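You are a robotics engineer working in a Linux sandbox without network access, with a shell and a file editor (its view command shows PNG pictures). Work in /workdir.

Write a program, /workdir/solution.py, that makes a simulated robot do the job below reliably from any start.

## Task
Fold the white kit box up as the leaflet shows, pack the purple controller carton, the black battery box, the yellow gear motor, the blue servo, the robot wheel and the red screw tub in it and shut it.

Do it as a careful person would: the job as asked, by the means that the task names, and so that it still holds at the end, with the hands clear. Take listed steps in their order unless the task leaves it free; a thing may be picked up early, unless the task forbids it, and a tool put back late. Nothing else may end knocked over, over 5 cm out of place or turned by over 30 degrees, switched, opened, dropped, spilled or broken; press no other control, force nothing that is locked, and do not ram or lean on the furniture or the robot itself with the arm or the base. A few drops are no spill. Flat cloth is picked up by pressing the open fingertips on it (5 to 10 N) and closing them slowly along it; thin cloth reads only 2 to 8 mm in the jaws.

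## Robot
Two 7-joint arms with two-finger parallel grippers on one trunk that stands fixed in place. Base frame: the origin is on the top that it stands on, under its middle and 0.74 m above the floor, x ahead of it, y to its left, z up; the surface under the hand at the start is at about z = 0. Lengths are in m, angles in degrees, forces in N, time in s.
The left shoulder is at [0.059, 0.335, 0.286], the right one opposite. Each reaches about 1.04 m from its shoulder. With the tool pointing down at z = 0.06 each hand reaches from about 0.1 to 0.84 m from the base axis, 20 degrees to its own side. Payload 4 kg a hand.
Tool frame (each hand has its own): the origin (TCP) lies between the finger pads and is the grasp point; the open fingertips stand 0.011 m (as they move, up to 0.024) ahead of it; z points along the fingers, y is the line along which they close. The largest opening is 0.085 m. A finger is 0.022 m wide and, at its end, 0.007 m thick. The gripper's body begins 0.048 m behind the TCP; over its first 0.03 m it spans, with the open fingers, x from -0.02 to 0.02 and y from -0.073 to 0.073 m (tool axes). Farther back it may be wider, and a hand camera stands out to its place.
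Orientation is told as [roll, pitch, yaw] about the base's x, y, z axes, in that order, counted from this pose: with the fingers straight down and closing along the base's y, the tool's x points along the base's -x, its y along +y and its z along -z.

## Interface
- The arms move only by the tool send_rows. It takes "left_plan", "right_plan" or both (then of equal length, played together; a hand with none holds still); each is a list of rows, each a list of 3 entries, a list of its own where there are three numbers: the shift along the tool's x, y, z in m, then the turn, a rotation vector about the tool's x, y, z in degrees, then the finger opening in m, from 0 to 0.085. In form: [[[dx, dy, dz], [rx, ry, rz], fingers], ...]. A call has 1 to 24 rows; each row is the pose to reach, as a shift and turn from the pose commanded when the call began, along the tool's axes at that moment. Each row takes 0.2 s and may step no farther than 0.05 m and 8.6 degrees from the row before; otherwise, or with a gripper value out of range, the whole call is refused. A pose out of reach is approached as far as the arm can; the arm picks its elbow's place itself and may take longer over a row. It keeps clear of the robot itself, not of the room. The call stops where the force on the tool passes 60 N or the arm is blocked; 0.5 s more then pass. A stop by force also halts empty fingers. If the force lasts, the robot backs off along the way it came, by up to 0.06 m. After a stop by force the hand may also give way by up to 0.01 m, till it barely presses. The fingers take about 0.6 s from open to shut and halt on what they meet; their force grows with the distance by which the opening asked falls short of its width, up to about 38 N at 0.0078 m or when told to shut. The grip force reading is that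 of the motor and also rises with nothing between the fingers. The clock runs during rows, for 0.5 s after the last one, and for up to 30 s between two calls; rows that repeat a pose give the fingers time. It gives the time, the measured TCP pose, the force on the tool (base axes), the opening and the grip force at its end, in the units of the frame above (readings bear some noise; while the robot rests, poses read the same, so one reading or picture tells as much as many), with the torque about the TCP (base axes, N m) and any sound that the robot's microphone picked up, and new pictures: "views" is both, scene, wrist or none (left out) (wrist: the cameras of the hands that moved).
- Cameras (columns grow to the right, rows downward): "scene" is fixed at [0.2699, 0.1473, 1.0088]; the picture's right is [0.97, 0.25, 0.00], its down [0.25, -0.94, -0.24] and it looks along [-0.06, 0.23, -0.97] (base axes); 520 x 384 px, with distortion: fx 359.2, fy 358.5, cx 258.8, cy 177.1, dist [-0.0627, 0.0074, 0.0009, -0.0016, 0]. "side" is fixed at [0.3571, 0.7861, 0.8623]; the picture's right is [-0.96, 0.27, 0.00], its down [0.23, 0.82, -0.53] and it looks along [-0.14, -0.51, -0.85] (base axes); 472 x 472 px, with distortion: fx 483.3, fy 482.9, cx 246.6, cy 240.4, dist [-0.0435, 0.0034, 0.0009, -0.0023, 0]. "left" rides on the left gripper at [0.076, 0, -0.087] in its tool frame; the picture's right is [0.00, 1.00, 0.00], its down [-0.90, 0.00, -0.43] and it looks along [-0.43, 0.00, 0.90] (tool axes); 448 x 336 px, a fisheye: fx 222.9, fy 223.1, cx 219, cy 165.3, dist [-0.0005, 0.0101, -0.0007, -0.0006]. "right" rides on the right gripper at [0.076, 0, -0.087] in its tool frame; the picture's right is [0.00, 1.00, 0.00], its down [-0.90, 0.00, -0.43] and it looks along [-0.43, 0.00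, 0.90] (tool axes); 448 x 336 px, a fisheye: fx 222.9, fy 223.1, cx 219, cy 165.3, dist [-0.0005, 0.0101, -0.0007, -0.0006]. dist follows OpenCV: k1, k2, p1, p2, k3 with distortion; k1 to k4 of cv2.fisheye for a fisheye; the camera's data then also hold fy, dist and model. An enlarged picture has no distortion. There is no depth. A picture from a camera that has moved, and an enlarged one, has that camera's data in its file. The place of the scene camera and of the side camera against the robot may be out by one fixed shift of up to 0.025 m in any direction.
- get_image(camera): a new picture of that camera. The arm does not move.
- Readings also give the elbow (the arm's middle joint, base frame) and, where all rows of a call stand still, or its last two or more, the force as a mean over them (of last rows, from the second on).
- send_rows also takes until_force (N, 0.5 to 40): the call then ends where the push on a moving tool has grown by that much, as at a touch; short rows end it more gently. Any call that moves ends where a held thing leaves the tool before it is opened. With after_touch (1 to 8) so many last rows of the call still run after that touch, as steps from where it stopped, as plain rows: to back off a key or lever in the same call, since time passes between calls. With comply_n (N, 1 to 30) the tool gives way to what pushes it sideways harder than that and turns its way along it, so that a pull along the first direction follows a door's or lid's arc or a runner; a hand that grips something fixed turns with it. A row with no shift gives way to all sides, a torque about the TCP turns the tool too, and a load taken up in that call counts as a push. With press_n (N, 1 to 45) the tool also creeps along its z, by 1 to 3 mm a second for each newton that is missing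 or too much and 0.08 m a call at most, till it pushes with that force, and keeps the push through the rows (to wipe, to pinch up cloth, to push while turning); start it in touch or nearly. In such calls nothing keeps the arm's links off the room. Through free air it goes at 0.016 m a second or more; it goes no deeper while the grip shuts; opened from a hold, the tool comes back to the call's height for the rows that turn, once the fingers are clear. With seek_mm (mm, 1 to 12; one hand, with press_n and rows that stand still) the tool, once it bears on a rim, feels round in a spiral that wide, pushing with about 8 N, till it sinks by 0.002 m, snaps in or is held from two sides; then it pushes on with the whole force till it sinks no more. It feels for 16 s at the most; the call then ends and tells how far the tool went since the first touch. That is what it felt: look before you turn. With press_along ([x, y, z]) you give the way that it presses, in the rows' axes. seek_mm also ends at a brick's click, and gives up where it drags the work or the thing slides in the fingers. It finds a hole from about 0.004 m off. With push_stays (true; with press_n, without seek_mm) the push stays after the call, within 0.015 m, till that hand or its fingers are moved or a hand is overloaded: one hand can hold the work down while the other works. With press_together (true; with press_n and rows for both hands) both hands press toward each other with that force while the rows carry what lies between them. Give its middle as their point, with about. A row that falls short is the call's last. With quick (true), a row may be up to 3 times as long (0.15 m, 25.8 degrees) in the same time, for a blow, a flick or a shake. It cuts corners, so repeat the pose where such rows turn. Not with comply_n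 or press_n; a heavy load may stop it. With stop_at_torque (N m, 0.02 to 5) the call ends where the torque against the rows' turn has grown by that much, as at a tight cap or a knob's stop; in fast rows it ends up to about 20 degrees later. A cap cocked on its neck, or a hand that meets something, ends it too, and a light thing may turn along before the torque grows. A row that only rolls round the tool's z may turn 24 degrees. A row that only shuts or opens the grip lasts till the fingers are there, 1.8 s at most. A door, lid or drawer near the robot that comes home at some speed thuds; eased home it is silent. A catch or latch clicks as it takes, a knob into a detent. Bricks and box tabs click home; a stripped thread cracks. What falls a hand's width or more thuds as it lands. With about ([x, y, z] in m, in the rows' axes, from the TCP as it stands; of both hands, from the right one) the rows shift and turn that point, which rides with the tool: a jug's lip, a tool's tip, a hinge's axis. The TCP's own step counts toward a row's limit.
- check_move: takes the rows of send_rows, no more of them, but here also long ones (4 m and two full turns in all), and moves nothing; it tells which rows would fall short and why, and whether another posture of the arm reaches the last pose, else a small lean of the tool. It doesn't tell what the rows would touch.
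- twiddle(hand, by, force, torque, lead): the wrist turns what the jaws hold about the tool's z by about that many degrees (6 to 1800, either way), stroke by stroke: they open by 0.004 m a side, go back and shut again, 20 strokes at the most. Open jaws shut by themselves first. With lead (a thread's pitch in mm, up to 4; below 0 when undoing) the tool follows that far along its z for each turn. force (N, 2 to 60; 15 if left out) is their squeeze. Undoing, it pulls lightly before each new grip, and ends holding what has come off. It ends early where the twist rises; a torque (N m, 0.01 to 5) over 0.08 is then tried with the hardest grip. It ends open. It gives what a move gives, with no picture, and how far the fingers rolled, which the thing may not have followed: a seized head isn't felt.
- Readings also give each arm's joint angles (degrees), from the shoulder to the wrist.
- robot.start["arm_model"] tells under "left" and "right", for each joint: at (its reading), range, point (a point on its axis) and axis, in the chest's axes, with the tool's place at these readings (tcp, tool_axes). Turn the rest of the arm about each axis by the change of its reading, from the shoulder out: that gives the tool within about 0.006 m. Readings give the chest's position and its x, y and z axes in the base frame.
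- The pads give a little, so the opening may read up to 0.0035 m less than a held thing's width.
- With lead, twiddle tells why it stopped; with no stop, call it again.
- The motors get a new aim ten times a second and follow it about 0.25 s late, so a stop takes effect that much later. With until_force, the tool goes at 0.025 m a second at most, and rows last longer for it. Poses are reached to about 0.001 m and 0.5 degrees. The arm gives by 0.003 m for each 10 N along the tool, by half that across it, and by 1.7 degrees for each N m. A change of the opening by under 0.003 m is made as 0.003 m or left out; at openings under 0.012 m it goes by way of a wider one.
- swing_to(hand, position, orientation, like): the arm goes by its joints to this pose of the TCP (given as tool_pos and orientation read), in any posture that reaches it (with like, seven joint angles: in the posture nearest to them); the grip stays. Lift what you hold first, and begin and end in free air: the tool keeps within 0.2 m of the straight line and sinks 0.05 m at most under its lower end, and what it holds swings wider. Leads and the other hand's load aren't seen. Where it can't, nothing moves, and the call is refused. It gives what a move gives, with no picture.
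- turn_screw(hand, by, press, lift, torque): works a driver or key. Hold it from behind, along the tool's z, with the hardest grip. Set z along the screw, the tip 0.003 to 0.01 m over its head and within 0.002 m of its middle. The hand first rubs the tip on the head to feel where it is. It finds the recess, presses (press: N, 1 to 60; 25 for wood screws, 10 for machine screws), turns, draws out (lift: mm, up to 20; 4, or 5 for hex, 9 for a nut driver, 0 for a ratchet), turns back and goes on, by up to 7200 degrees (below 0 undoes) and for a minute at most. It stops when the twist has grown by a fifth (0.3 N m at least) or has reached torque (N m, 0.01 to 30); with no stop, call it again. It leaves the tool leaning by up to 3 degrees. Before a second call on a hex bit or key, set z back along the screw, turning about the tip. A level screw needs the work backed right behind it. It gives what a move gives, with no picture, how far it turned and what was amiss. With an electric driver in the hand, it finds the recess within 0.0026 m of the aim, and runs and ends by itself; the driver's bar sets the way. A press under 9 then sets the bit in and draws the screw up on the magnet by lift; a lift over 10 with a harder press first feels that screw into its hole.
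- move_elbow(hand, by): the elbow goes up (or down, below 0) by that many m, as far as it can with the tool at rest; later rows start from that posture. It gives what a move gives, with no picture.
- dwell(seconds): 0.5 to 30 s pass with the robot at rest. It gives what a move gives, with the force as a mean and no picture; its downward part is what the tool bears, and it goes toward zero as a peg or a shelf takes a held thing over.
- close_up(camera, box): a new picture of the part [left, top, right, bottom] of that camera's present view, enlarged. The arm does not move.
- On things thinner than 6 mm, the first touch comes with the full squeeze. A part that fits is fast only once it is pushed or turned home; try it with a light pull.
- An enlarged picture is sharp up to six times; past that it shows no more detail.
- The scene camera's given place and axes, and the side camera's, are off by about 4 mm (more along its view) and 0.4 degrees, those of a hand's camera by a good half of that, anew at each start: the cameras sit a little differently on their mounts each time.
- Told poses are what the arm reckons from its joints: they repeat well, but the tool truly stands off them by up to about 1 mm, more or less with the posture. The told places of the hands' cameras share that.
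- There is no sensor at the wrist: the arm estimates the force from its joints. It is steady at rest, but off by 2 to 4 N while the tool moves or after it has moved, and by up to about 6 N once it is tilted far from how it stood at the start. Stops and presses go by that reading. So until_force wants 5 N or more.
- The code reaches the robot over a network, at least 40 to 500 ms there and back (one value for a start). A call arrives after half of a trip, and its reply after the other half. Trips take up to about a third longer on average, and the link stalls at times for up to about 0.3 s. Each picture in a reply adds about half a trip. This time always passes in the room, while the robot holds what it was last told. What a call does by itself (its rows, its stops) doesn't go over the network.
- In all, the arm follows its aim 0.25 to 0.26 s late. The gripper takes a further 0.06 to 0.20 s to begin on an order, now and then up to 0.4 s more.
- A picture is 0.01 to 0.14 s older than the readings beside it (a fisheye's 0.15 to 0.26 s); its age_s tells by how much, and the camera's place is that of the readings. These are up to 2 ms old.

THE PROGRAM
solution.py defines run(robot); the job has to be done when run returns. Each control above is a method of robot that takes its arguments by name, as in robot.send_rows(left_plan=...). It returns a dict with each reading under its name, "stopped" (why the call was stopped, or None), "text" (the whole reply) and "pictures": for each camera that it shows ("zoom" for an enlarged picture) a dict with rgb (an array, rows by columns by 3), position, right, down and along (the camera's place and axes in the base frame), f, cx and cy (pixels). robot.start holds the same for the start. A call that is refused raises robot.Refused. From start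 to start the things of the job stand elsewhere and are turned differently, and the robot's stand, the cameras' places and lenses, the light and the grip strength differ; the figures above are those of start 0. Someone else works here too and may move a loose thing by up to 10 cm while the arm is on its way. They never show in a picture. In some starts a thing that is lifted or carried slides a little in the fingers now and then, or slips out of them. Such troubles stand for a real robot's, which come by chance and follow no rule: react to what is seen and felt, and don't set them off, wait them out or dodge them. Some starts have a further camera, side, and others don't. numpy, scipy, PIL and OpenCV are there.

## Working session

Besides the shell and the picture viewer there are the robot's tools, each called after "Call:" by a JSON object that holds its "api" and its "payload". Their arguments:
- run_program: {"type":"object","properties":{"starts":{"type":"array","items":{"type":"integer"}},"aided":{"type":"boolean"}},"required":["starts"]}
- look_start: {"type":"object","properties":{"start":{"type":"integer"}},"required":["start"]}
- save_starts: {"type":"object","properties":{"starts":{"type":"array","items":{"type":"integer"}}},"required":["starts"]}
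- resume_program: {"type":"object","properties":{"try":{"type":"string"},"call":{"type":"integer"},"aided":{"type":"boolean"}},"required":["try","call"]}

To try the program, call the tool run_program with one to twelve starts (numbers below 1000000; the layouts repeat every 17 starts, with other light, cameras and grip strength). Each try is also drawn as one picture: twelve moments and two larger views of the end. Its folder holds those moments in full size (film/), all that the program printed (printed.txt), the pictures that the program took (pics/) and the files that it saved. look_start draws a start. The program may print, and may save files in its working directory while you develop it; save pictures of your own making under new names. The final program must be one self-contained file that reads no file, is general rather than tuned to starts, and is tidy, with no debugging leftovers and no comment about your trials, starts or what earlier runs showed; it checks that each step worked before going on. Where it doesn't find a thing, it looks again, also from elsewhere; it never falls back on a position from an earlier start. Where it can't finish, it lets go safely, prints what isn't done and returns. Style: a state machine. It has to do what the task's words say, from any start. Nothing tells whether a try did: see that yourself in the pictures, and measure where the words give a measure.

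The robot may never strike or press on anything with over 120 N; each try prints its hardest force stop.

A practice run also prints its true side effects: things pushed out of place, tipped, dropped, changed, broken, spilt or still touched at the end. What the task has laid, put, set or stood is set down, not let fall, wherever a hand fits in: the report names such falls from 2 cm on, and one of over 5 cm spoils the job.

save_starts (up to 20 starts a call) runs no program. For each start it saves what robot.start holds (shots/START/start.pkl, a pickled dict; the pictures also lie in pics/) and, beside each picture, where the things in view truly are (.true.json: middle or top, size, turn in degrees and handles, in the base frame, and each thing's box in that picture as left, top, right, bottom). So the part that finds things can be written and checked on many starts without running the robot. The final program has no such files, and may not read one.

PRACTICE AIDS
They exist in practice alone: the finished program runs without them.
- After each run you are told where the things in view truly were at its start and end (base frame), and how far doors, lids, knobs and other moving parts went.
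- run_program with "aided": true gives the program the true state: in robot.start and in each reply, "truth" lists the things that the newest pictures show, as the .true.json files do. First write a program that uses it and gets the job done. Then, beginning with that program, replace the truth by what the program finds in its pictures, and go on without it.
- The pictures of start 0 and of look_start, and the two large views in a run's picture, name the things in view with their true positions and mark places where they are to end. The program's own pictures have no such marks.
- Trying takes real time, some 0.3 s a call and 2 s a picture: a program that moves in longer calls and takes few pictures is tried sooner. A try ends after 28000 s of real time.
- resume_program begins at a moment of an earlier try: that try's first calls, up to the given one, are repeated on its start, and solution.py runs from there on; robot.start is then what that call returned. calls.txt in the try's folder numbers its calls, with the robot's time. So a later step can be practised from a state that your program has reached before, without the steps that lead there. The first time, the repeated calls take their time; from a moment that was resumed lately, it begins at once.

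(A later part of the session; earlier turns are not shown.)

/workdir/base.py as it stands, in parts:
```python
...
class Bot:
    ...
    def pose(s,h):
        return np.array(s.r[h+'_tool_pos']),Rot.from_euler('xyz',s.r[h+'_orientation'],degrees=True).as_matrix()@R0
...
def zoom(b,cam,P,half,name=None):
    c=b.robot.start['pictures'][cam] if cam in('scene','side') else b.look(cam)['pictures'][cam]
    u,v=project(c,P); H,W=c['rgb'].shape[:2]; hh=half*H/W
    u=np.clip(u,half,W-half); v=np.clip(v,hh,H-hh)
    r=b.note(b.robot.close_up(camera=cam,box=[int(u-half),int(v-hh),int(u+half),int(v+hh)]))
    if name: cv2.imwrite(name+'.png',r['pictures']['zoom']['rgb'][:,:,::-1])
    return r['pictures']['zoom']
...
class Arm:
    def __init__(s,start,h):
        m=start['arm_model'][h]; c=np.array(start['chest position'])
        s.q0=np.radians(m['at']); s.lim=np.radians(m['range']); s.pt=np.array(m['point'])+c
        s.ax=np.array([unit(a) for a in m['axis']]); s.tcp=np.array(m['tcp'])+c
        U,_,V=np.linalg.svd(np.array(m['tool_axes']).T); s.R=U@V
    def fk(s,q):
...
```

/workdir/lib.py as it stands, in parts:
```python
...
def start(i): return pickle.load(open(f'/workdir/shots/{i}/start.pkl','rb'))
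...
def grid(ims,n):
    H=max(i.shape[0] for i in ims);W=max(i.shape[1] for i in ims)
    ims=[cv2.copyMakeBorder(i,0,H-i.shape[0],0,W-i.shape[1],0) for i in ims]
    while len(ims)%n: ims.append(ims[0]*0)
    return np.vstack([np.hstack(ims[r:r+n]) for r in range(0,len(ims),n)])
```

Call:
{"api": "run_program", "payload": {"starts": [12,5,13]}}

```text
start 12: the program ran to its end; ended at 33 s after 9 calls; force stops 0; side effects: none; picture: runs/012_start12/film.png
truly, at the start (base frame, m): white kit box middle [0.108, 0.122, 0.001], turned 124.0 degrees; purple controller carton middle [0.405, 0.376, 0.013], turned -133.0 degrees; white kit box inside top [0.107, 0.121, 0.002], turned 124.0 degrees; black battery box middle [0.344, 0.313, 0.013], turned -136.0 degrees; yellow gear motor middle [0.35, 0.429, 0.014], turned -132.0 degrees; blue servo middle [0.291, 0.364, 0.012], turned -135.0 degrees; robot wheel middle [0.295, 0.482, 0.013], turned -131.0 degrees; red screw tub middle [0.234, 0.418, 0.014], turned -134.0 degrees; goods tray middle [0.32, 0.397, 0.005], turned -134.0 degrees; box leaflet middle [0.257, -0.102, 0.133], turned -146.0 degrees; white kit box left front ear middle [0.264, 0.073, 0.001], turned to -0.0 degrees (shut 90.0, open 0.0); white kit box left side middle [0.18, 0.016, 0.001], turned to 0.0 degrees (shut 90.0, open 0.0); white kit box inner wall middle [0.24, 0.211, 0.001], turned to -0.0 degrees (shut 90.0, open 0.0); white kit box wall top middle [0.216, 0.195, 0.001], turned to -0.0 degrees (shut 90.0, open 0.0); white kit box front wall middle [0.192, 0.179, 0.001], turned to -0.0 degrees (shut 90.0, open 0.0); white kit box right front ear middle [0.121, 0.284, 0.001], turned to -0.0 degrees (shut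 90.0, open 0.0)
truly, at the end (base frame, m): white kit box middle [0.108, 0.122, 0.001], turned 124.0 degrees; purple controller carton middle [0.405, 0.376, 0.013], turned -133.0 degrees; white kit box inside top [0.107, 0.121, 0.002], turned 124.0 degrees; black battery box middle [0.344, 0.313, 0.013], turned -136.0 degrees; yellow gear motor middle [0.35, 0.429, 0.014], turned -132.0 degrees; blue servo middle [0.291, 0.364, 0.012], turned -135.0 degrees; robot wheel middle [0.295, 0.482, 0.013], turned -131.0 degrees; red screw tub middle [0.234, 0.418, 0.014], turned -134.0 degrees; box leaflet middle [0.257, -0.102, 0.133], turned -146.0 degrees; white kit box left front ear middle [0.264, 0.073, 0.001], turned to -0.0 degrees (shut 90.0, open 0.0); white kit box inner wall middle [0.24, 0.211, 0.001], turned to -0.0 degrees (shut 90.0, open 0.0); white kit box wall top middle [0.216, 0.195, 0.001], turned to -0.0 degrees (shut 90.0, open 0.0); white kit box front wall middle [0.192, 0.179, 0.001], turned to -0.0 degrees (shut 90.0, open 0.0); white kit box left side middle [0.18, 0.016, 0.001], turned to 0.0 degrees (shut 90.0, open 0.0); goods tray middle [0.32, 0.397, 0.005], turned -134.0 degrees; yellow polishing cloth middle [0.554, 0.238, 0.018], its own corners [[0.592, 0.172, 0.001], [0.662, 0.221, 0.007], [0.478, 0.282, 0.001], [0.459, 0.156, 0.001]], 29% lying open
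truly, parts that move: white kit box left front ear turns from 90 (shut) to 0 (open) degrees: -0 at the start, -0 to -0 on the way, -0 at the end; white kit box left side turns from 90 (shut) to 0 (open) degrees: 0 at the start, 0 to 0 on the way, 0 at the end; white kit box inner wall turns from 90 (shut) to 0 (open) degrees: -0 at the start, -0 to -0 on the way, -0 at the end; white kit box wall top turns from 90 (shut) to 0 (open) degrees: -0 at the start, -0 to -0 on the way, -0 at the end; white kit box front wall turns from 90 (shut) to 0 (open) degrees: -0 at the start, -0 to -0 on the way, -0 at the end; white kit box right front ear turns from 90 (shut) to 0 (open) degrees: -0 at the start, -0 to -0 on the way, -0 at the end
time: 2.3
left_tool_pos: [0.3329, 0.506, 0.2414]
left_orientation: [0.0, 0.1, -0.1]
left_wrist_force: [0.4, -0.3, 0.2]
left_ft_torque: [0.04, -0.02, 0 stopped (right hand): the arm was blocked (forearm on something outside); the commanded pose is now the measured one [('the right forearm leant on something, up to 60 N', ''), ('hardest press of base, trunk or arm so far', '59 N'), ('stops so far', 1), ('stopped (right hand)', 'the arm was blocked (forearm on something outside); the commanded pose is now the measured one')] [0.4373, -0.1242, 0.3417]
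to right [ 59.  30.  -0.  56.   0.  94. -59.] 0.0 [59.6, 30.3, 1.3, 56.1, -0.6, 93.8, -58.4] 11.9
to left [-67.  19.  -4. 101. -41. 115. 142.] 0.022 [-69.0, 19.6, -6.8, 101.0, -40.5, 117.4, 141.2] 29.1
(array([0.3299, 0.1192, 0.3607]), array([[ 1.    ,  0.0018,  0.0035],
       [ 0.0017, -1.    ,  0.0035],
       [ 0.0035, -0.0035, -1.    ]]))

start 5: the program ran to its end; ended at 31 s after 9 calls; force stops 1, the hardest at 60 N; side effects: none; picture: runs/012_start5/film.png
truly, at the start (base frame, m): white kit box middle [0.138, 0.11, 0.001], turned 126.0 degrees; purple controller carton middle [0.389, 0.397, 0.013], turned -139.0 degrees; white kit box inside top [0.137, 0.109, 0.002], turned 126.0 degrees; black battery box middle [0.322, 0.341, 0.013], turned -142.0 degrees; yellow gear motor middle [0.34, 0.455, 0.014], turned -138.0 degrees; blue servo middle [0.274, 0.397, 0.012], turned -141.0 degrees; robot wheel middle [0.291, 0.514, 0.013], turned -137.0 degrees; red screw tub middle [0.224, 0.457, 0.014], turned -140.0 degrees; box leaflet middle [0.319, -0.067, 0.133], turned -143.0 degrees; white kit box left front ear middle [0.295, 0.067, 0.001], turned to -0.0 degrees (shut 90.0, open 0.0); white kit box left side middle [0.213, 0.007, 0.001], turned to 0.0 degrees (shut 90.0, open 0.0); goods tray middle [0.307, 0.427, 0.005], turned -140.0 degrees; white kit box inner wall middle [0.266, 0.203, 0.001], turned to -0.0 degrees (shut 90.0, open 0.0); white kit box wall top middle [0.243, 0.186, 0.001], turned to -0.0 degrees (shut 90.0, open 0.0); white kit box front wall middle [0.22, 0.169, 0.001], turned to -0.0 degrees (shut 90.0, open 0.0); yellow polishing cloth middle [0.554, 0.238, 0.018], its own corners [[0.592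, 0.172, 0.001], [0.662, 0.221, 0.007], [0.478, 0.282, 0.001], [0.459, 0.156, 0.001]], 29% lying open
truly, at the end (base frame, m): white kit box middle [0.138, 0.11, 0.001], turned 126.0 degrees; purple controller carton middle [0.389, 0.397, 0.013], turned -139.0 degrees; white kit box inside top [0.137, 0.109, 0.002], turned 126.0 degrees; black battery box middle [0.322, 0.341, 0.013], turned -142.0 degrees; yellow gear motor middle [0.34, 0.455, 0.014], turned -138.0 degrees; blue servo middle [0.274, 0.397, 0.012], turned -141.0 degrees; robot wheel middle [0.291, 0.514, 0.013], turned -137.0 degrees; red screw tub middle [0.224, 0.457, 0.014], turned -140.0 degrees; box leaflet middle [0.319, -0.067, 0.133], turned -143.0 degrees; white kit box left front ear middle [0.295, 0.067, 0.001], turned to -0.0 degrees (shut 90.0, open 0.0); white kit box inner wall middle [0.266, 0.203, 0.001], turned to -0.0 degrees (shut 90.0, open 0.0); white kit box wall top middle [0.243, 0.186, 0.001], turned to -0.0 degrees (shut 90.0, open 0.0); white kit box front wall middle [0.22, 0.169, 0.001], turned to -0.0 degrees (shut 90.0, open 0.0); white kit box left side middle [0.213, 0.007, 0.001], turned to 0.0 degrees (shut 90.0, open 0.0); goods tray middle [0.307, 0.427, 0.005], turned -140.0 degrees; yellow polishing cloth middle [0.554, 0.238, 0.018], its own corners [[0.592, 0.172, 0.001], [0.662, 0.221, 0.007], [0.478, 0.282, 0.001], [0.459, 0.156, 0.001]], 29% lying open
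truly, parts that move: white kit box left front ear turns from 90 (shut) to 0 (open) degrees: -0 at the start, -0 to -0 on the way, -0 at the end; white kit box left side turns from 90 (shut) to 0 (open) degrees: 0 at the start, 0 to 0 on the way, 0 at the end; white kit box inner wall turns from 90 (shut) to 0 (open) degrees: -0 at the start, -0 to -0 on the way, -0 at the end; white kit box wall top turns from 90 (shut) to 0 (open) degrees: -0 at the start, -0 to -0 on the way, -0 at the end; white kit box front wall turns from 90 (shut) to 0 (open) degrees: -0 at the start, -0 to -0 on the way, -0 at the end
time: 2.1
left_tool_pos: [0.4618, 0.5937, 0.2455]
left_orientation: [0.0, 0.0, -0.1]
left_wrist_force: [-0.6, -0.7, -0.3]
left_ft_torque: [0.07, 0.05, stopped (right hand): the force on the tool passed its limit at 60 N (the readings are from after the stop); the commanded pose is now the measured one [('the right forearm leant on something, up to 23 N', ''), ('stops so far', '1, the hardest at 60 N'), ('stopped (right hand)', 'the force on the tool passed its limit at 60 N (the readings are from after the stop); the commanded pose is now the measured one')] [0.4469, -0.111, 0.3349]
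to right [ 59.  30.  -0.  56.  -0.  94. -59.] 0.0 [59.0, 30.0, 0.2, 56.4, 0.0, 93.5, -58.6] 11.7
to left [-67.  19.  -4. 101. -41. 115. 142.] 0.0222 [-69.7, 19.5, -7.7, 101.0, -40.5, 117.3, 140.9] 28.2
(array([0.3299, 0.12  , 0.3596]), array([[ 1.    , -0.    ,  0.0017],
       [-0.    , -1.    , -0.    ],
       [ 0.0017,  0.    , -1.    ]]))

start 13: the program ran to its end; ended at 31 s after 9 calls; force stops 0; side effects: none; picture: runs/012_start13/film.png
truly, at the start (base frame, m): white kit box middle [0.116, 0.126, 0.001], turned 113.0 degrees; purple controller carton middle [0.416, 0.439, 0.013], turned -118.0 degrees; white kit box inside top [0.115, 0.125, 0.002], turned 113.0 degrees; black battery box middle [0.373, 0.362, 0.013], turned -121.0 degrees; yellow gear motor middle [0.35, 0.476, 0.014], turned -117.0 degrees; blue servo middle [0.308, 0.398, 0.012], turned -120.0 degrees; robot wheel middle [0.283, 0.513, 0.013], turned -116.0 degrees; red screw tub middle [0.24, 0.436, 0.014], turned -119.0 degrees; box leaflet middle [0.365, -0.054, 0.133], turned -135.0 degrees; white kit box left front ear middle [0.259, 0.048, 0.001], turned to -0.0 degrees (shut 90.0, open 0.0); goods tray middle [0.328, 0.437, 0.005], turned -119.0 degrees; white kit box inner wall middle [0.263, 0.187, 0.001], turned to -0.0 degrees (shut 90.0, open 0.0); white kit box wall top middle [0.236, 0.176, 0.001], turned to -0.0 degrees (shut 90.0, open 0.0); white kit box left side middle [0.166, 0.008, 0.001], turned to 0.0 degrees (shut 90.0, open 0.0); white kit box front wall middle [0.21, 0.165, 0.001], turned to -0.0 degrees (shut 90.0, open 0.0); yellow polishing cloth middle [0.554, 0.238, 0.018], its own corners [[0.592, 0.172, 0.001], [0.662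, 0.221, 0.007], [0.478, 0.282, 0.001], [0.459, 0.156, 0.001]], 29% lying open
truly, at the end (base frame, m): white kit box middle [0.116, 0.126, 0.001], turned 113.0 degrees; purple controller carton middle [0.416, 0.439, 0.013], turned -118.0 degrees; white kit box inside top [0.115, 0.125, 0.002], turned 113.0 degrees; black battery box middle [0.373, 0.362, 0.013], turned -121.0 degrees; yellow gear motor middle [0.35, 0.476, 0.014], turned -117.0 degrees; blue servo middle [0.308, 0.398, 0.012], turned -120.0 degrees; robot wheel middle [0.283, 0.513, 0.013], turned -116.0 degrees; red screw tub middle [0.24, 0.436, 0.014], turned -119.0 degrees; box leaflet middle [0.365, -0.054, 0.133], turned -135.0 degrees; white kit box inner wall middle [0.263, 0.187, 0.001], turned to -0.0 degrees (shut 90.0, open 0.0); white kit box left front ear middle [0.259, 0.048, 0.001], turned to -0.0 degrees (shut 90.0, open 0.0); white kit box wall top middle [0.236, 0.176, 0.001], turned to -0.0 degrees (shut 90.0, open 0.0); white kit box front wall middle [0.21, 0.165, 0.001], turned to -0.0 degrees (shut 90.0, open 0.0); white kit box left side middle [0.166, 0.008, 0.001], turned to 0.0 degrees (shut 90.0, open 0.0); goods tray middle [0.328, 0.437, 0.005], turned -119.0 degrees; yellow polishing cloth middle [0.554, 0.238, 0.018], its own corners [[0.592, 0.172, 0.001], [0.662, 0.221, 0.007], [0.478, 0.282, 0.001], [0.459, 0.156, 0.001]], 29% lying open
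truly, parts that move: white kit box left front ear turns from 90 (shut) to 0 (open) degrees: -0 at the start, -0 to -0 on the way, -0 at the end; white kit box inner wall turns from 90 (shut) to 0 (open) degrees: -0 at the start, -0 to -0 on the way, -0 at the end; white kit box wall top turns from 90 (shut) to 0 (open) degrees: -0 at the start, -0 to -0 on the way, -0 at the end; white kit box left side turns from 90 (shut) to 0 (open) degrees: 0 at the start, 0 to 0 on the way, 0 at the end; white kit box front wall turns from 90 (shut) to 0 (open) degrees: -0 at the start, -0 to -0 on the way, -0 at the end
time: 2.2
left_tool_pos: [0.4972, 0.524, 0.2623]
left_orientation: [0.0, 0.0, 0.0]
left_wrist_force: [0.6, 1.2, 1.0]
left_ft_torque: [-0.18, 0.14, -0. stopped (right hand): the arm was blocked (forearm on something outside); the commanded pose is now the measured one [('the right forearm leant on something, up to 61 N', ''), ('hardest press of base, trunk or arm so far', '50 N'), ('stops so far', 1), ('stopped (right hand)', 'the arm was blocked (forearm on something outside); the commanded pose is now the measured one')] [0.4376, -0.1148, 0.3256]
to right [ 59.  30.  -0.  56.   0.  94. -59.] 0.0 [58.9, 30.1, 0.2, 56.3, -0.3, 93.6, -58.5] 11.7
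to left [-67.  19.  -4. 101. -41. 115. 142.] 0.0222 [-69.6, 19.4, -7.2, 101.3, -40.6, 117.3, 141.0] 28.6
(array([0.3303, 0.12  , 0.3601]), array([[ 1.    , -0.0035, -0.    ],
       [-0.0035, -1.    , -0.0035],
       [-0.    ,  0.0035, -1.    ]]))
```

```bash
cd /workdir; for d in $(ls -d runs/* | tail -3); do echo $d $(stat -c %y $d/solution.py $d/printed.txt | cut -c12-19); done
```

```text
runs/012_start12 06:32:04 06:32:41
runs/012_start13 06:32:02 06:32:40
runs/012_start5 06:32:02 06:32:38
```

```bash
cd /workdir; python3 -c "
from lib import *
import glob
fs=[f for f in sorted(glob.glob('runs/012_start12/pics/*.png')) if '000_' not in f][0:1]+sorted(glob.glob('runs/012_start12/pics/*zoom.png'))[:2]+sorted(glob.glob('runs/012_start5/pics/*zoom.png'))[:2]+sorted(glob.glob('runs/012_start13/pics/*zoom.png'))[2:]
print(fs)
cv2.imwrite('v/a.png',grid([cv2.imread(f) for f in fs],3))"
```

```text
['runs/012_start12/pics/007_left.png', 'runs/012_start12/pics/009_zoom.png', 'runs/012_start12/pics/010_zoom.png', 'runs/012_start5/pics/009_zoom.png', 'runs/012_start5/pics/010_zoom.png', 'runs/012_start13/pics/011_zoom.png']
```

View /workdir/v/a.png

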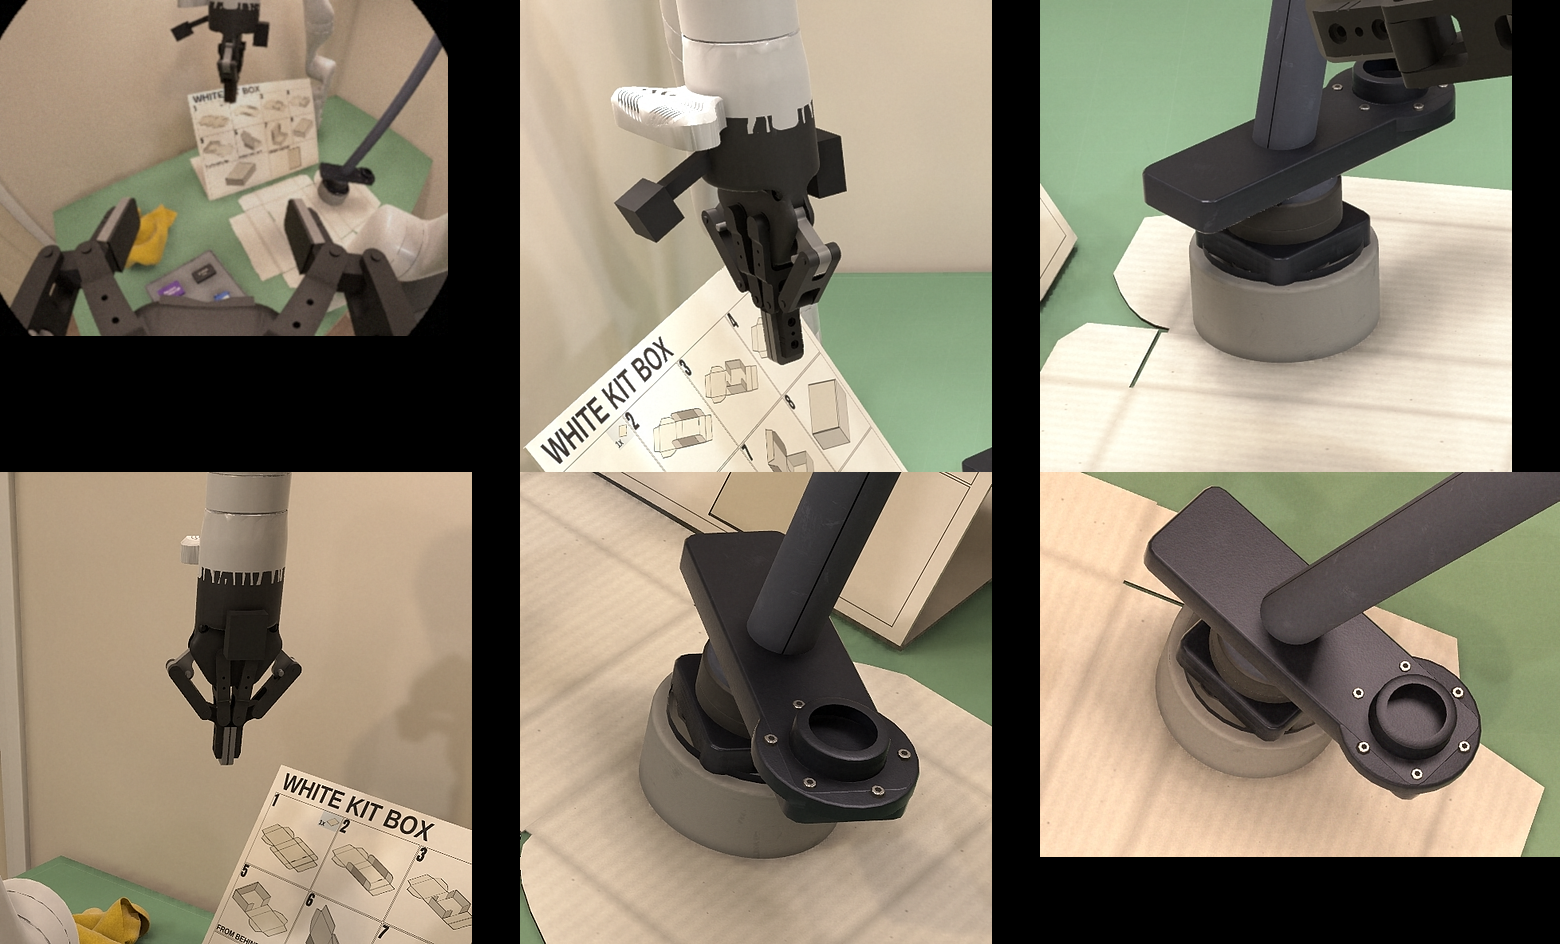

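```bash
cd /workdir
mkdir -p src; cat > src/10_geometry.py <<'E'
import itertools

import cv2
import numpy as np
from scipy import ndimage, optimize
from scipy.spatial.transform import Rotation

# ---------------------------------------------------------------- geometry

X, Y, Z = np.eye(3)
TOOL_DOWN = np.diag([-1.0, 1.0, -1.0])
HANDS = ("left", "right")
OTHER = {"left": "right", "right": "left"}


class Trouble(Exception):
    """A step did not work out."""


def vec(*values):
    return np.array(values, float)


def unit(v):
    return v / np.maximum(np.linalg.norm(v, axis=-1, keepdims=True), 1e-12)


def dot(a, b):
    return np.sum(a * b, -1)


def turn(axis, degrees):
    return Rotation.from_rotvec(unit(np.asarray(axis, float)) * np.radians(degrees)).as_matrix()


def wrap(degrees, period=360.0):
    return (degrees + period / 2) % period - period / 2


def polar(radius, degrees):
    return radius * np.cos(np.radians(degrees)), radius * np.sin(np.radians(degrees))


class Frame:
    """A rigid placement: origin and axes (columns) in the parent's frame."""

    def __init__(self, origin=(0, 0, 0), axes=np.eye(3)):
        self.origin, self.axes = np.array(origin, float), np.array(axes, float)

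    @classmethod
    def on_table(cls, x, y, yaw):
        return cls((x, y, 0), turn(Z, yaw))

    @property
    def yaw(self):
        return np.degrees(np.arctan2(self.axes[1, 0], self.axes[0, 0]))

    def __call__(self, points):
        return np.asarray(points, float) @ self.axes.T + self.origin

    def local(self, points):
        return (np.asarray(points, float) - self.origin) @ self.axes

    def __matmul__(self, other):
        return Frame(self(other.origin), self.axes @ other.axes)

    def moved(self, dx, dy, dyaw=0.0):
        return self @ Frame.on_table(dx, dy, dyaw)


class Block:
    """An obstacle: a box between two corners of a frame."""

    def __init__(self, frame, low, high):
        low, high = np.minimum(low, high), np.maximum(low, high)
        self.frame, self.half = Frame(frame((low + high) / 2), frame.axes), (high - low) / 2

    def distance(self, points):
        d = np.abs(self.frame.local(points)) - self.half
        out = np.maximum(d, 0)
        return np.sqrt(np.einsum("...i,...i", out, out)) + np.minimum(d.max(-1), 0)


class Post:
    """An obstacle: an upright cylinder."""

    def __init__(self, x, y, radius, foot, top):
        self.x, self.y, self.radius, self.foot, self.top = x, y, radius, foot, top

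    def distance(self, points):
        a = np.hypot(points[..., 0] - self.x, points[..., 1] - self.y) - self.radius
        b = np.maximum(points[..., 2] - self.top, self.foot - points[..., 2])
        return np.hypot(np.maximum(a, 0), np.maximum(b, 0)) + np.minimum(np.maximum(a, b), 0)


def clearance(obstacles, points, radii=0.0):
    """The least distance of spheres (last but one axis) from the obstacles."""
    least = np.full(points.shape[:-2], 1.0)
    for obstacle in obstacles:
        least = np.minimum(least, (obstacle.distance(points) - radii).min(-1))
    return least


# ---------------------------------------------------------------- the blank
# Box frame: origin under the middle of the floor, x to the box's right, y towards the lid.

CARD = 0.0016
HALF_X, HALF_Y, HEIGHT = 0.101, 0.0745, 0.054


class Panel:
    """A piece of the blank: its parent, a point of its crease, the way it lies from there, its outline (mm)."""

    def __init__(self, parent, crease, outward, outline):
        self.parent = parent
        self.outline = np.c_[np.array(outline, float) / 1000, np.full(len(outline), CARD / 2)]
        self.outward = vec(*outward, 0)
        self.crease = vec(crease[0] / 1000, crease[1] / 1000, CARD / 2)
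        self.length = ((self.outline - self.crease) @ self.outward).max()
        self.hinge = Frame(self.crease * (1, 1, 0), np.c_[self.outward, np.cross(Z, self.outward), Z])

    def bend(self, degrees):
        axes = turn(np.cross(self.outward, Z), degrees)
        return Frame(self.crease - axes @ self.crease, axes)


def mirrored(half):
    return half + [(-x, y) for x, y in reversed(half)]


def blank_panels():
    panels = {
        "floor": Panel(None, (0, 0), (1, 0), mirrored([(101, -74.8), (101, 74.3)])),
        "front wall": Panel("floor", (0, -74.8), (0, -1), mirrored([(102, -74.8), (102, -127.8)])),
        "wall top": Panel("front wall", (0, -127.8), (0, -1), mirrored([(99, -127.8), (99, -132.6)])),
        "inner wall": Panel("wall top", (0, -132.6), (0, -1), mirrored(
            [(99, -132.6), (96, -184.7), (74, -184.7), (72, -186.7), (41, -186.7), (39, -184.7)])),
        "back wall": Panel("floor", (0, 74.3), (0, 1), mirrored([(101.7, 74.3), (101.7, 128.5)])),
        "lid": Panel("back wall", (0, 128.5), (0, 1), mirrored([(97.3, 128.5), (97.3, 272.5)])),
        "tuck flap": Panel("lid", (0, 272.5), (0, 1), mirrored([(93.3, 272.5), (81.6, 319)])),
    }
    side = [(101, -72.5), (154.2, -72.5), (154.2, 72.5), (101, 72.5)]
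    ear = [(103.4, 72.2), (152.6, 72.2), (152.6, 112.8), (142.8, 132.4), (103.4, 132.4)]
    wing = [(97.3, 135.3), (107.3, 137.8), (116.8, 144.3), (125, 154.3), (134.2, 168.8), (143.6, 186.5),
            (143.6, 250.4), (97.3, 269)]
    for name, s in (("left", -1), ("right", 1)):
        panels[name + " side"] = Panel("floor", (s * 101, 0), (s, 0), [(s * x, y) for x, y in side])
        for end, e in (("front", -1), ("back", 1)):
            panels[f"{name} {end} ear"] = Panel(name + " side", (s * 128, e * 72.2), (0, e),
                                                [(s * x, e * y) for x, y in ear])
        panels[name + " wing"] = Panel("lid", (s * 97.3, 218), (s, 0), [(s * x, y) for x, y in wing])
    return panels


PANELS = blank_panels()


def panel_frames(box, folds):
    """Where each panel is, for the box's frame and its creases' angles."""
    frames = {None: box}
    for name, panel in PANELS.items():
        frames[name] = frames[panel.parent] @ panel.bend(folds.get(name, 0.0))
    return frames


def standing_blocks(box, folds, but=()):
    """The panels that are off the table, as obstacles."""
    frames = panel_frames(box, folds)
    return [Block(frames[name], panel.outline.min(0) - CARD / 2, panel.outline.max(0) + CARD / 2)
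            for name, panel in PANELS.items()
            if name not in but and frames[name](panel.outline)[:, 2].max() > 0.01]


def dense_outline(outline, step):
    ends = np.roll(outline, -1, 0)
    counts = np.ceil(np.linalg.norm(ends - outline, axis=1) / step).astype(int)
    return np.concatenate([np.linspace(a, b, n, endpoint=False) for a, b, n in zip(outline, ends, counts)])


RIMS = {name: dense_outline(panel.outline, 0.02) for name, panel in PANELS.items()}


def rim_points(box, folds):
    frames = panel_frames(box, folds)
    return np.concatenate([frames[name](rim) for name, rim in RIMS.items()])


E
cat > src/20_planner.py <<'E'
# ---------------------------------------------------------------- arms and their planning

UPPER_ARM, FOREARM, WRIST_TO_TCP = 0.4208, 0.3143, 0.3095
ARM_FOOT = {"left": (0.06, 0.33), "right": (0.06, -0.33)}
SHOULDER_Z = 0.286
JOINT_LIMITS = np.radians([175, 126, 175, 145, 175, 117, 175])
FINGER_HALF_WIDTH, FINGER_THICKNESS, WIDEST = 0.011, 0.007, 0.085
STAND = [Post(0, 0, 0.047, 0, 0.085), Post(-0.008, 0, 0.02, 0, 1.2),
         Block(Frame(), vec(-0.115, -0.035, 0.07), vec(0.055, 0.03, 0.115))]
STAND += [Post(x, y, radius, foot, top) for x, y in ARM_FOOT.values()
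          for radius, foot, top in ((0.049, 0, 0.2), (0.068, 0.2, 0.335))]

# The hand and wrist as spheres in the tool's frame: x, y, z, radius.
HAND_BODY = np.array([
    (0, 0, -0.088, 0.036), (0, 0, -0.12, 0.041), (0, 0, -0.155, 0.042), (0, 0, -0.195, 0.042),
    (0, 0, -0.235, 0.043), (0, 0, -0.272, 0.046), (0, 0, -WRIST_TO_TCP, 0.056), (0.082, 0, -0.095, 0.024),
    (0.062, -0.028, -0.15, 0.023), (0.062, 0.028, -0.15, 0.023), (-0.046, 0, -0.108, 0.024)])
TIPS = 4
UPPER_STEPS, FORE_STEPS = np.linspace(0.25, 1, 6), np.linspace(0.18, 0.84, 5)
LIMB_RADII = np.r_[np.full(5, 0.052), 0.066, np.full(5, 0.048)]
HAND_RADII = np.r_[np.repeat([0.009, 0.011, 0.014, 0.019, 0.017], 2), HAND_BODY[:, 3]]
ARM_RADII = np.r_[HAND_RADII, LIMB_RADII]


def tip_ahead(width):
    """How far the fingertips stand ahead of the TCP at this opening."""
    sine = (width / 2 - 0.0057) / 0.0575
    return 0.011 + 0.0575 * (np.sqrt(1 - sine * sine) - 0.7654)


def hand_spheres(position, axes, width):
    """Centres of the hand's spheres; the first TIPS of them are the fingertips."""
    width = np.asarray(width, float)
    half, tip, opening = width / 2, tip_ahead(width), width / WIDEST
    finger = [(half + 0.002, tip - 0.009), (half + 0.004, tip - 0.024), (half + 0.013, tip - 0.042),
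              (half * 0.6 + 0.024, tip - 0.062), (0.049 + 0.007 * opening, -0.064 - 0.02 * opening)]
    local = np.stack([np.stack([0 * y, s * y, z], -1) for y, z in finger for s in (-1, 1)], -2)
    body = np.broadcast_to(HAND_BODY[:, :3], width.shape + (len(HAND_BODY), 3))
    return np.concatenate([local, body], -2) @ np.swapaxes(axes, -1, -2) + position[..., None, :]


def limb_spheres(shoulder, elbow, wrist):
    upper = shoulder + UPPER_STEPS[:, None] * (elbow - shoulder)[..., None, :]
    fore = elbow[..., None, :] + FORE_STEPS[:, None] * (wrist - elbow)[..., None, :]
    return np.concatenate([upper, fore], -2)


def gap_between(spheres, others, other_radii):
    """The least distance of each arm posture (spheres) from a cloud of other spheres."""
    a, b = spheres.reshape(-1, 3).astype(np.float32), others.reshape(-1, 3).astype(np.float32)
    squares = (a * a).sum(1)[:, None] + (b * b).sum(1) - 2 * a @ b.T
    reach = np.resize(other_radii, len(b)).astype(np.float32)
    nearest = (np.sqrt(np.maximum(squares, 0)) - reach).min(1)
    return (nearest.reshape(spheres.shape[:-1]) - ARM_RADII).min(-1)


def signed_angle(a, b, axis):
    return np.arctan2(dot(np.cross(a, b), axis), dot(a, b))


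class Arm:
    """Kinematics of one arm."""

    def __init__(self, hand, start):
        model, chest = start["arm_model"][hand], np.array(start["chest position"])
        self.hand, self.shoulder = hand, vec(*ARM_FOOT[hand], SHOULDER_Z)
        self.zero, self.points = np.radians(model["at"]), np.array(model["point"]) + chest
        self.pivots, self.tcp = unit(np.array(model["axis"])), np.array(model["tcp"]) + chest
        self.tool = Rotation.from_matrix(np.array(model["tool_axes"]).T).as_matrix()
        twist = -np.sign(self.pivots[0, 2])
        self.signs = vec(twist, 1, twist, 1, twist, 1, twist)

    def forward(self, joints):
        """TCP, tool axes and each joint's point and axis for rows of joint angles."""
        count = len(joints)
        axes, shift, points, pivots = np.tile(np.eye(3), (count, 1, 1)), np.zeros((count, 3)), [], []
        for point, pivot, angles in zip(self.points, self.pivots, (joints - self.zero).T):
            points.append(axes @ point + shift)
            pivots.append(axes @ pivot)
            axes = axes @ Rotation.from_rotvec(angles[:, None] * pivot).as_matrix()
            shift = points[-1] - axes @ point
        return axes @ self.tcp + shift, axes @ self.tool, np.stack(points, 1), np.stack(pivots, 1)

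    def spheres(self, joints, width):
        position, axes, points, _ = self.forward(joints)
        return np.concatenate([hand_spheres(position, axes, np.full(len(joints), width)),
                               limb_spheres(self.shoulder, points[:, 3], points[:, 5])], -2)

    def inverse(self, position, axes, swivel):
        """Near joint angles, the limbs' spheres and the room left in the joints (as a length)."""
        wrist = position - axes[..., 2] * WRIST_TO_TCP
        span = np.linalg.norm(wrist - self.shoulder, axis=-1, keepdims=True)
        line, reach = unit(wrist - self.shoulder), np.clip(span, 0.15, UPPER_ARM + FOREARM - 1e-3)
        side = unit(np.cross(Z, line))
        out = np.cos(swivel)[..., None] * np.cross(line, side) + np.sin(swivel)[..., None] * side
        along = (UPPER_ARM ** 2 - FOREARM ** 2 + reach ** 2) / (2 * reach)
        elbow = self.shoulder + along * line + np.sqrt(np.maximum(UPPER_ARM ** 2 - along ** 2, 0)) * out
        upper, fore, tool = unit(elbow - self.shoulder), unit(wrist - elbow), axes[..., 2]
        pivot4 = unit(np.cross(upper, fore))
        pivot2, pivot6 = unit(np.cross(Z, upper)), unit(np.cross(fore, tool))
        pivot2 = pivot2 * np.where(dot(pivot2, pivot4) < -0.3, -1, 1)[..., None]
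        pivot6 = pivot6 * np.where(dot(pivot6, pivot4) < -0.3, -1, 1)[..., None]
        joints = self.signs * np.stack([
            np.arctan2(pivot2[..., 0], pivot2[..., 1]), signed_angle(Z, upper, pivot2),
            signed_angle(pivot2, pivot4, upper), signed_angle(upper, fore, pivot4),
            signed_angle(pivot4, pivot6, fore), signed_angle(fore, tool, pivot6),
            signed_angle(pivot6, -axes[..., 1], tool)], -1)
        room = ((JOINT_LIMITS - np.abs(joints)) * (0.1, 0.1, 0.1, 0.2, 0.1, 0.15, 0.09)).min(-1)
        room = np.minimum(room, UPPER_ARM + FOREARM - 0.008 - span[..., 0])
        room = np.minimum(room, 0.1 * np.abs(joints[..., 5]))
        return joints, limb_spheres(self.shoulder, elbow, wrist), room

    def refine(self, joints, position, axes):
        """The joint angles next to these that reach the pose exactly."""
        for _ in range(8):
            tcp, tool, points, pivots = (a[0] for a in self.forward(joints[None]))
            error = np.r_[position - tcp, 0.3 * Rotation.from_matrix(axes @ tool.T).as_rotvec()]
            jacobian = np.r_[np.cross(pivots, tcp - points).T, 0.3 * pivots.T]
            joints = joints + jacobian.T @ np.linalg.solve(jacobian @ jacobian.T + 2e-4 * np.eye(6), error)
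        return joints


class Path:
    """Tool poses to pass in turn, with a price for liking it less and a note for its user."""

    def __init__(self, poses, price=0.0, **note):
        self.poses, self.price, self.note = poses, price, note

    def placed(self, frame):
        return Path([(frame(p), frame.axes @ axes, w) for p, axes, w in self.poses], self.price, **self.note)


class Options:
    """Paths of equal length in the frame of the work, stacked for trying them all at once."""

    def __init__(self, paths):
        self.paths = paths
        self.positions, self.axes, self.widths = (
            np.array([[pose[i] for pose in path.poses] for path in paths]) for i in range(3))
        self.prices = np.array([path.price for path in paths])
        self.spheres = hand_spheres(self.positions, self.axes, self.widths)
        self.room = (self.spheres[..., TIPS + 2:, 2] - HAND_RADII[TIPS + 2:]).min((1, 2)) + 0.005

    def avoiding(self, obstacles, first_sphere=0, allowance=0.012):
        """Take obstacles into account that keep their place in the frame of the work."""
        gap = clearance(obstacles, self.spheres[..., first_sphere:, :], HAND_RADII[first_sphere:])
        self.room = np.minimum(self.room, gap.min(1) + allowance)
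        return self


class Choice:
    """A path as one arm can follow it."""

    def __init__(self, hand, path, joints, spheres, room, price):
        self.hand, self.path, self.joints, self.spheres = hand, path, joints, spheres
        self.room, self.price = room, price


ENOUGH_ROOM, LEAST_ROOM = 0.03, 0.008
SWIVELS = np.radians([0, -18, 18, -38, 38])


def merit(room, price):
    return np.minimum(room, ENOUGH_ROOM) - price


class Planner:
    """Chooses hands, leans and elbows that keep clear of the room and of each other."""

    def __init__(self, start):
        self.arms = {hand: Arm(hand, start) for hand in HANDS}
        self.room = []
        self.random = np.random.default_rng(0)

    def survey(self, hand, options, frame, joints_now=None):
        """All that one arm can do of the options: index, joints, spheres, room and price, the best first."""
        index = np.flatnonzero(options.room > LEAST_ROOM)
        hands = frame(options.spheres[index])
        room = np.minimum(options.room[index], clearance(self.room + STAND, hands, HAND_RADII).min(1, initial=1))
        keep = room > LEAST_ROOM
        count = len(SWIVELS)
        index, hands, room = (np.repeat(a[keep], count, 0) for a in (index, hands, room))
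        swivel = np.tile(SWIVELS, len(index) // count)
        joints, limbs, slack = self.arms[hand].inverse(
            frame(options.positions[index]), frame.axes @ options.axes[index], swivel[:, None])
        jumps = np.abs(np.diff(joints, axis=1)).max((1, 2), initial=0)
        room = np.minimum(room, np.minimum(slack.min(1, initial=1), 0.1 * (1.0 - jumps)))
        keep = room > LEAST_ROOM
        index, hands, room, swivel, joints, limbs = (a[keep] for a in (index, hands, room, swivel, joints, limbs))
        room = np.minimum(room, clearance(self.room + STAND, limbs, LIMB_RADII).min(1, initial=1))
        price = options.prices[index] + 0.004 * np.abs(swivel)
        if joints_now is not None:
            price = price + 0.002 * np.abs(joints[:, 0] - joints_now[hand]).max(-1, initial=0)
        order = np.argsort(-merit(room, price))
        order = order[room[order] > LEAST_ROOM]
        return index[order], joints[order], np.concatenate([hands, limbs], -2)[order], room[order], price[order]

    @staticmethod
    def pick(hand, options, frame, survey, i):
        index, joints, spheres, room, price = survey
        return Choice(hand, options.paths[index[i]].placed(frame), joints[i], spheres[i], room[i], price[i])

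    def alone(self, options, frame, joints_now=None, hands=HANDS):
        """The best way for a single hand, or None."""
        surveys = {hand: self.survey(hand, options, frame, joints_now) for hand in hands}
        found = [self.pick(hand, options, frame, s, 0) for hand, s in surveys.items() if len(s[0])]
        return max(found, key=lambda c: merit(c.room, c.price), default=None)

    def together(self, work, hold, frame, joints_now=None, tries=10, pair_price=None):
        """The best working and holding hand for a step: (merit, worker, holder), or None."""
        best = None
        for hand in HANDS:
            workers = self.survey(hand, work, frame, joints_now)
            if not len(workers[0]):
                continue
            holders = self.survey(OTHER[hand], hold, frame, joints_now)
            if not len(holders[0]):
                continue
            holders = tuple(a[self.spread(holders[2][:, -1], 25 * tries, 0.02)] for a in holders)
            for i in self.spread(workers[2][:, -1], tries, 0.07):
                if best and merit(workers[3][i], workers[4][i]) < best[0]:
                    break
                room = np.minimum(np.minimum(holders[3], workers[3][i]),
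                                  gap_between(holders[2][:, -1], workers[2][i], ARM_RADII) - 0.008)
                price = holders[4] + workers[4][i]
                if pair_price:
                    price = price + pair_price(work.positions[workers[0][i], 1], hold.positions[holders[0], -1])
                merits = np.where(room > LEAST_ROOM, merit(room, price), -1)
                j = np.argmax(merits)
                if merits[j] > (best[0] if best else -1):
                    best = (merits[j], self.pick(hand, work, frame, workers, i),
                            self.pick(OTHER[hand], hold, frame, holders, j))
        return best

    @staticmethod
    def spread(spheres, most, apart):
        """The first postures of a list that differ clearly in fingertip, wrist, camera or elbow."""
        marks = spheres[:, [0, 16, 17, len(HAND_RADII) + 5]] * np.array([1, 1, 0.6, 0.5])[:, None]
        free, chosen = np.ones(len(marks), bool), []
        while free.any() and len(chosen) < most:
            chosen.append(np.argmax(free))
            free &= np.linalg.norm(marks - marks[chosen[-1]], axis=-1).max(-1) > apart
        return np.array(chosen)

    def gaps(self, hand, joints, width, obstacles, other):
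        spheres = self.arms[hand].spheres(joints, width)
        gap = np.minimum(clearance(self.room + STAND + obstacles, spheres, ARM_RADII),
                         gap_between(spheres, other, ARM_RADII) - 0.008)
        return np.minimum(gap, (spheres[..., 2] - ARM_RADII).min(-1) - 0.02), spheres[:, 0]

    def route(self, hand, start, goal, width, obstacles, other):
        """Postures to swing through from start to goal, or None."""
        arm = self.arms[hand]

        def clear(a, b):
            steps = np.linspace(0, 1, int(np.abs(b - a).max() / 0.05) + 3)[:, None]
            gap, tips = self.gaps(hand, a + steps * (b - a), width, obstacles, other)
            stray = np.linalg.norm(tips - tips[0] - steps * (tips[-1] - tips[0]), axis=1).max()
            sink = min(tips[0, 2], tips[-1, 2]) - tips[:, 2].min()
            return gap.min() > min(0.022, gap[0] - 0.003, gap[-1] - 0.003) and stray < 0.17 and sink < 0.035

        if clear(start, goal):
            return [goal]
        for count in (60, 200, 400):
            blend = self.random.uniform(-0.1, 1.1, (count, 1)) + self.random.normal(0, 0.25, (count, 7))
            nodes = start + blend * (goal - start) + self.random.normal(0, 0.3 + count / 1500, (count, 7))
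            nodes[:, [1, 3]] -= 0.15
            nodes = nodes[(np.abs(nodes) < JOINT_LIMITS - 0.12).all(1) & (nodes[:, 3] > 0.3)]
            nodes = nodes[(self.gaps(hand, nodes, width, obstacles, other)[0] > 0.04)
                          & (arm.forward(nodes)[0][:, 2] < 0.62)]
            nodes = np.r_[[start, goal], nodes]
            lengths = np.abs(nodes[:, None] - nodes).max(-1) + 0.3
            known = set()
            for _ in range(6 * count):
                chain = shortest_chain(lengths)
                if chain is None:
                    break
                for a, b in zip(chain, chain[1:]):
                    if (a, b) not in known and not clear(nodes[a], nodes[b]):
                        lengths[a, b] = lengths[b, a] = np.inf
                        break
                    known.add((a, b))
                else:
                    return list(nodes[chain[1:]])
        return None


def shortest_chain(lengths):
    """The shortest way from node 0 to node 1, or None."""
    reach, before = lengths[0].copy(), np.zeros(len(lengths), int)
    for _ in range(4):
        through = reach[:, None] + lengths
        better = through.min(0) < reach
        before, reach = np.where(better, through.argmin(0), before), np.minimum(reach, through.min(0))
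    if np.isinf(reach[1]):
        return None
    chain = [1]
    while chain[-1]:
        chain.append(before[chain[-1]])
    return chain[::-1]


E
cat > t1.py <<'E'
exec(open('src/10_geometry.py').read()); exec(open('src/20_planner.py').read())
import lib
for i in (0,4,8,10):
    s=lib.start(i); pl=Planner(s)
    for h in HANDS:
        a=pl.arms[h]; q=np.radians(s[h+'_joint angles']); p,R,P,_=a.forward(q[None])
        best=min(((np.abs(a.inverse(p,R,np.array([sw]))[0][0]-q).max(),sw) for sw in np.radians(np.arange(-60,60,1))))
        qq=a.inverse(p,R,np.array([best[1]]))[0][0]
        print(i,h,np.degrees(best).round(1),np.degrees(qq).round(),np.degrees(a.refine(qq,p[0],R[0])-q).round(1))
E
python3 t1.py
```

```text
0 left [  1.1 -12. ] [  -6.   17.   33.   85.   -9.   80. -141.] [ 0.4  0.1  0.5  0.  -0.2  0.   0.2]
0 right [0.2 0. ] [ 48.  24.  -0.  79.  -0.  78. 131.] [-0.1  0.  -0.2 -0.   0.1 -0.  -0.1]
4 left [ 2.7 -1. ] [ -65.    6.    7.   98.   -1.   76. -108.] [-2.4  0.  -2.6 -0.1  0.3 -0.  -0.3]
4 right [0.5 0. ] [ 48.  23.   0.  78.  -0.  79. 132.] [-0.3  0.  -0.5 -0.   0.2 -0.  -0.2]
8 left [  2.2 -22. ] [  24.   20.   60.   97.  -18.   73. -141.] [-0.8 -0.4 -1.3 -0.   0.5 -0.2 -0.6]
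8 right [ 0.6 -1. ] [ 48.  26.  -2.  84.   1.  70. 130.] [-0.4  0.  -0.5 -0.   0.3  0.  -0.2]
10 left [1. 5.] [ 26.  12. -17.  86.   4.  82. 136.] [ 0.8 -0.1  1.1  0.  -0.3 -0.   0.3]
10 right [ 1.7 31. ] [  39.   29.   62.   93.  -26.   74. -152.] [-0.1 -0.1 -0.2 -0.   0.1 -0.  -0.1]
```

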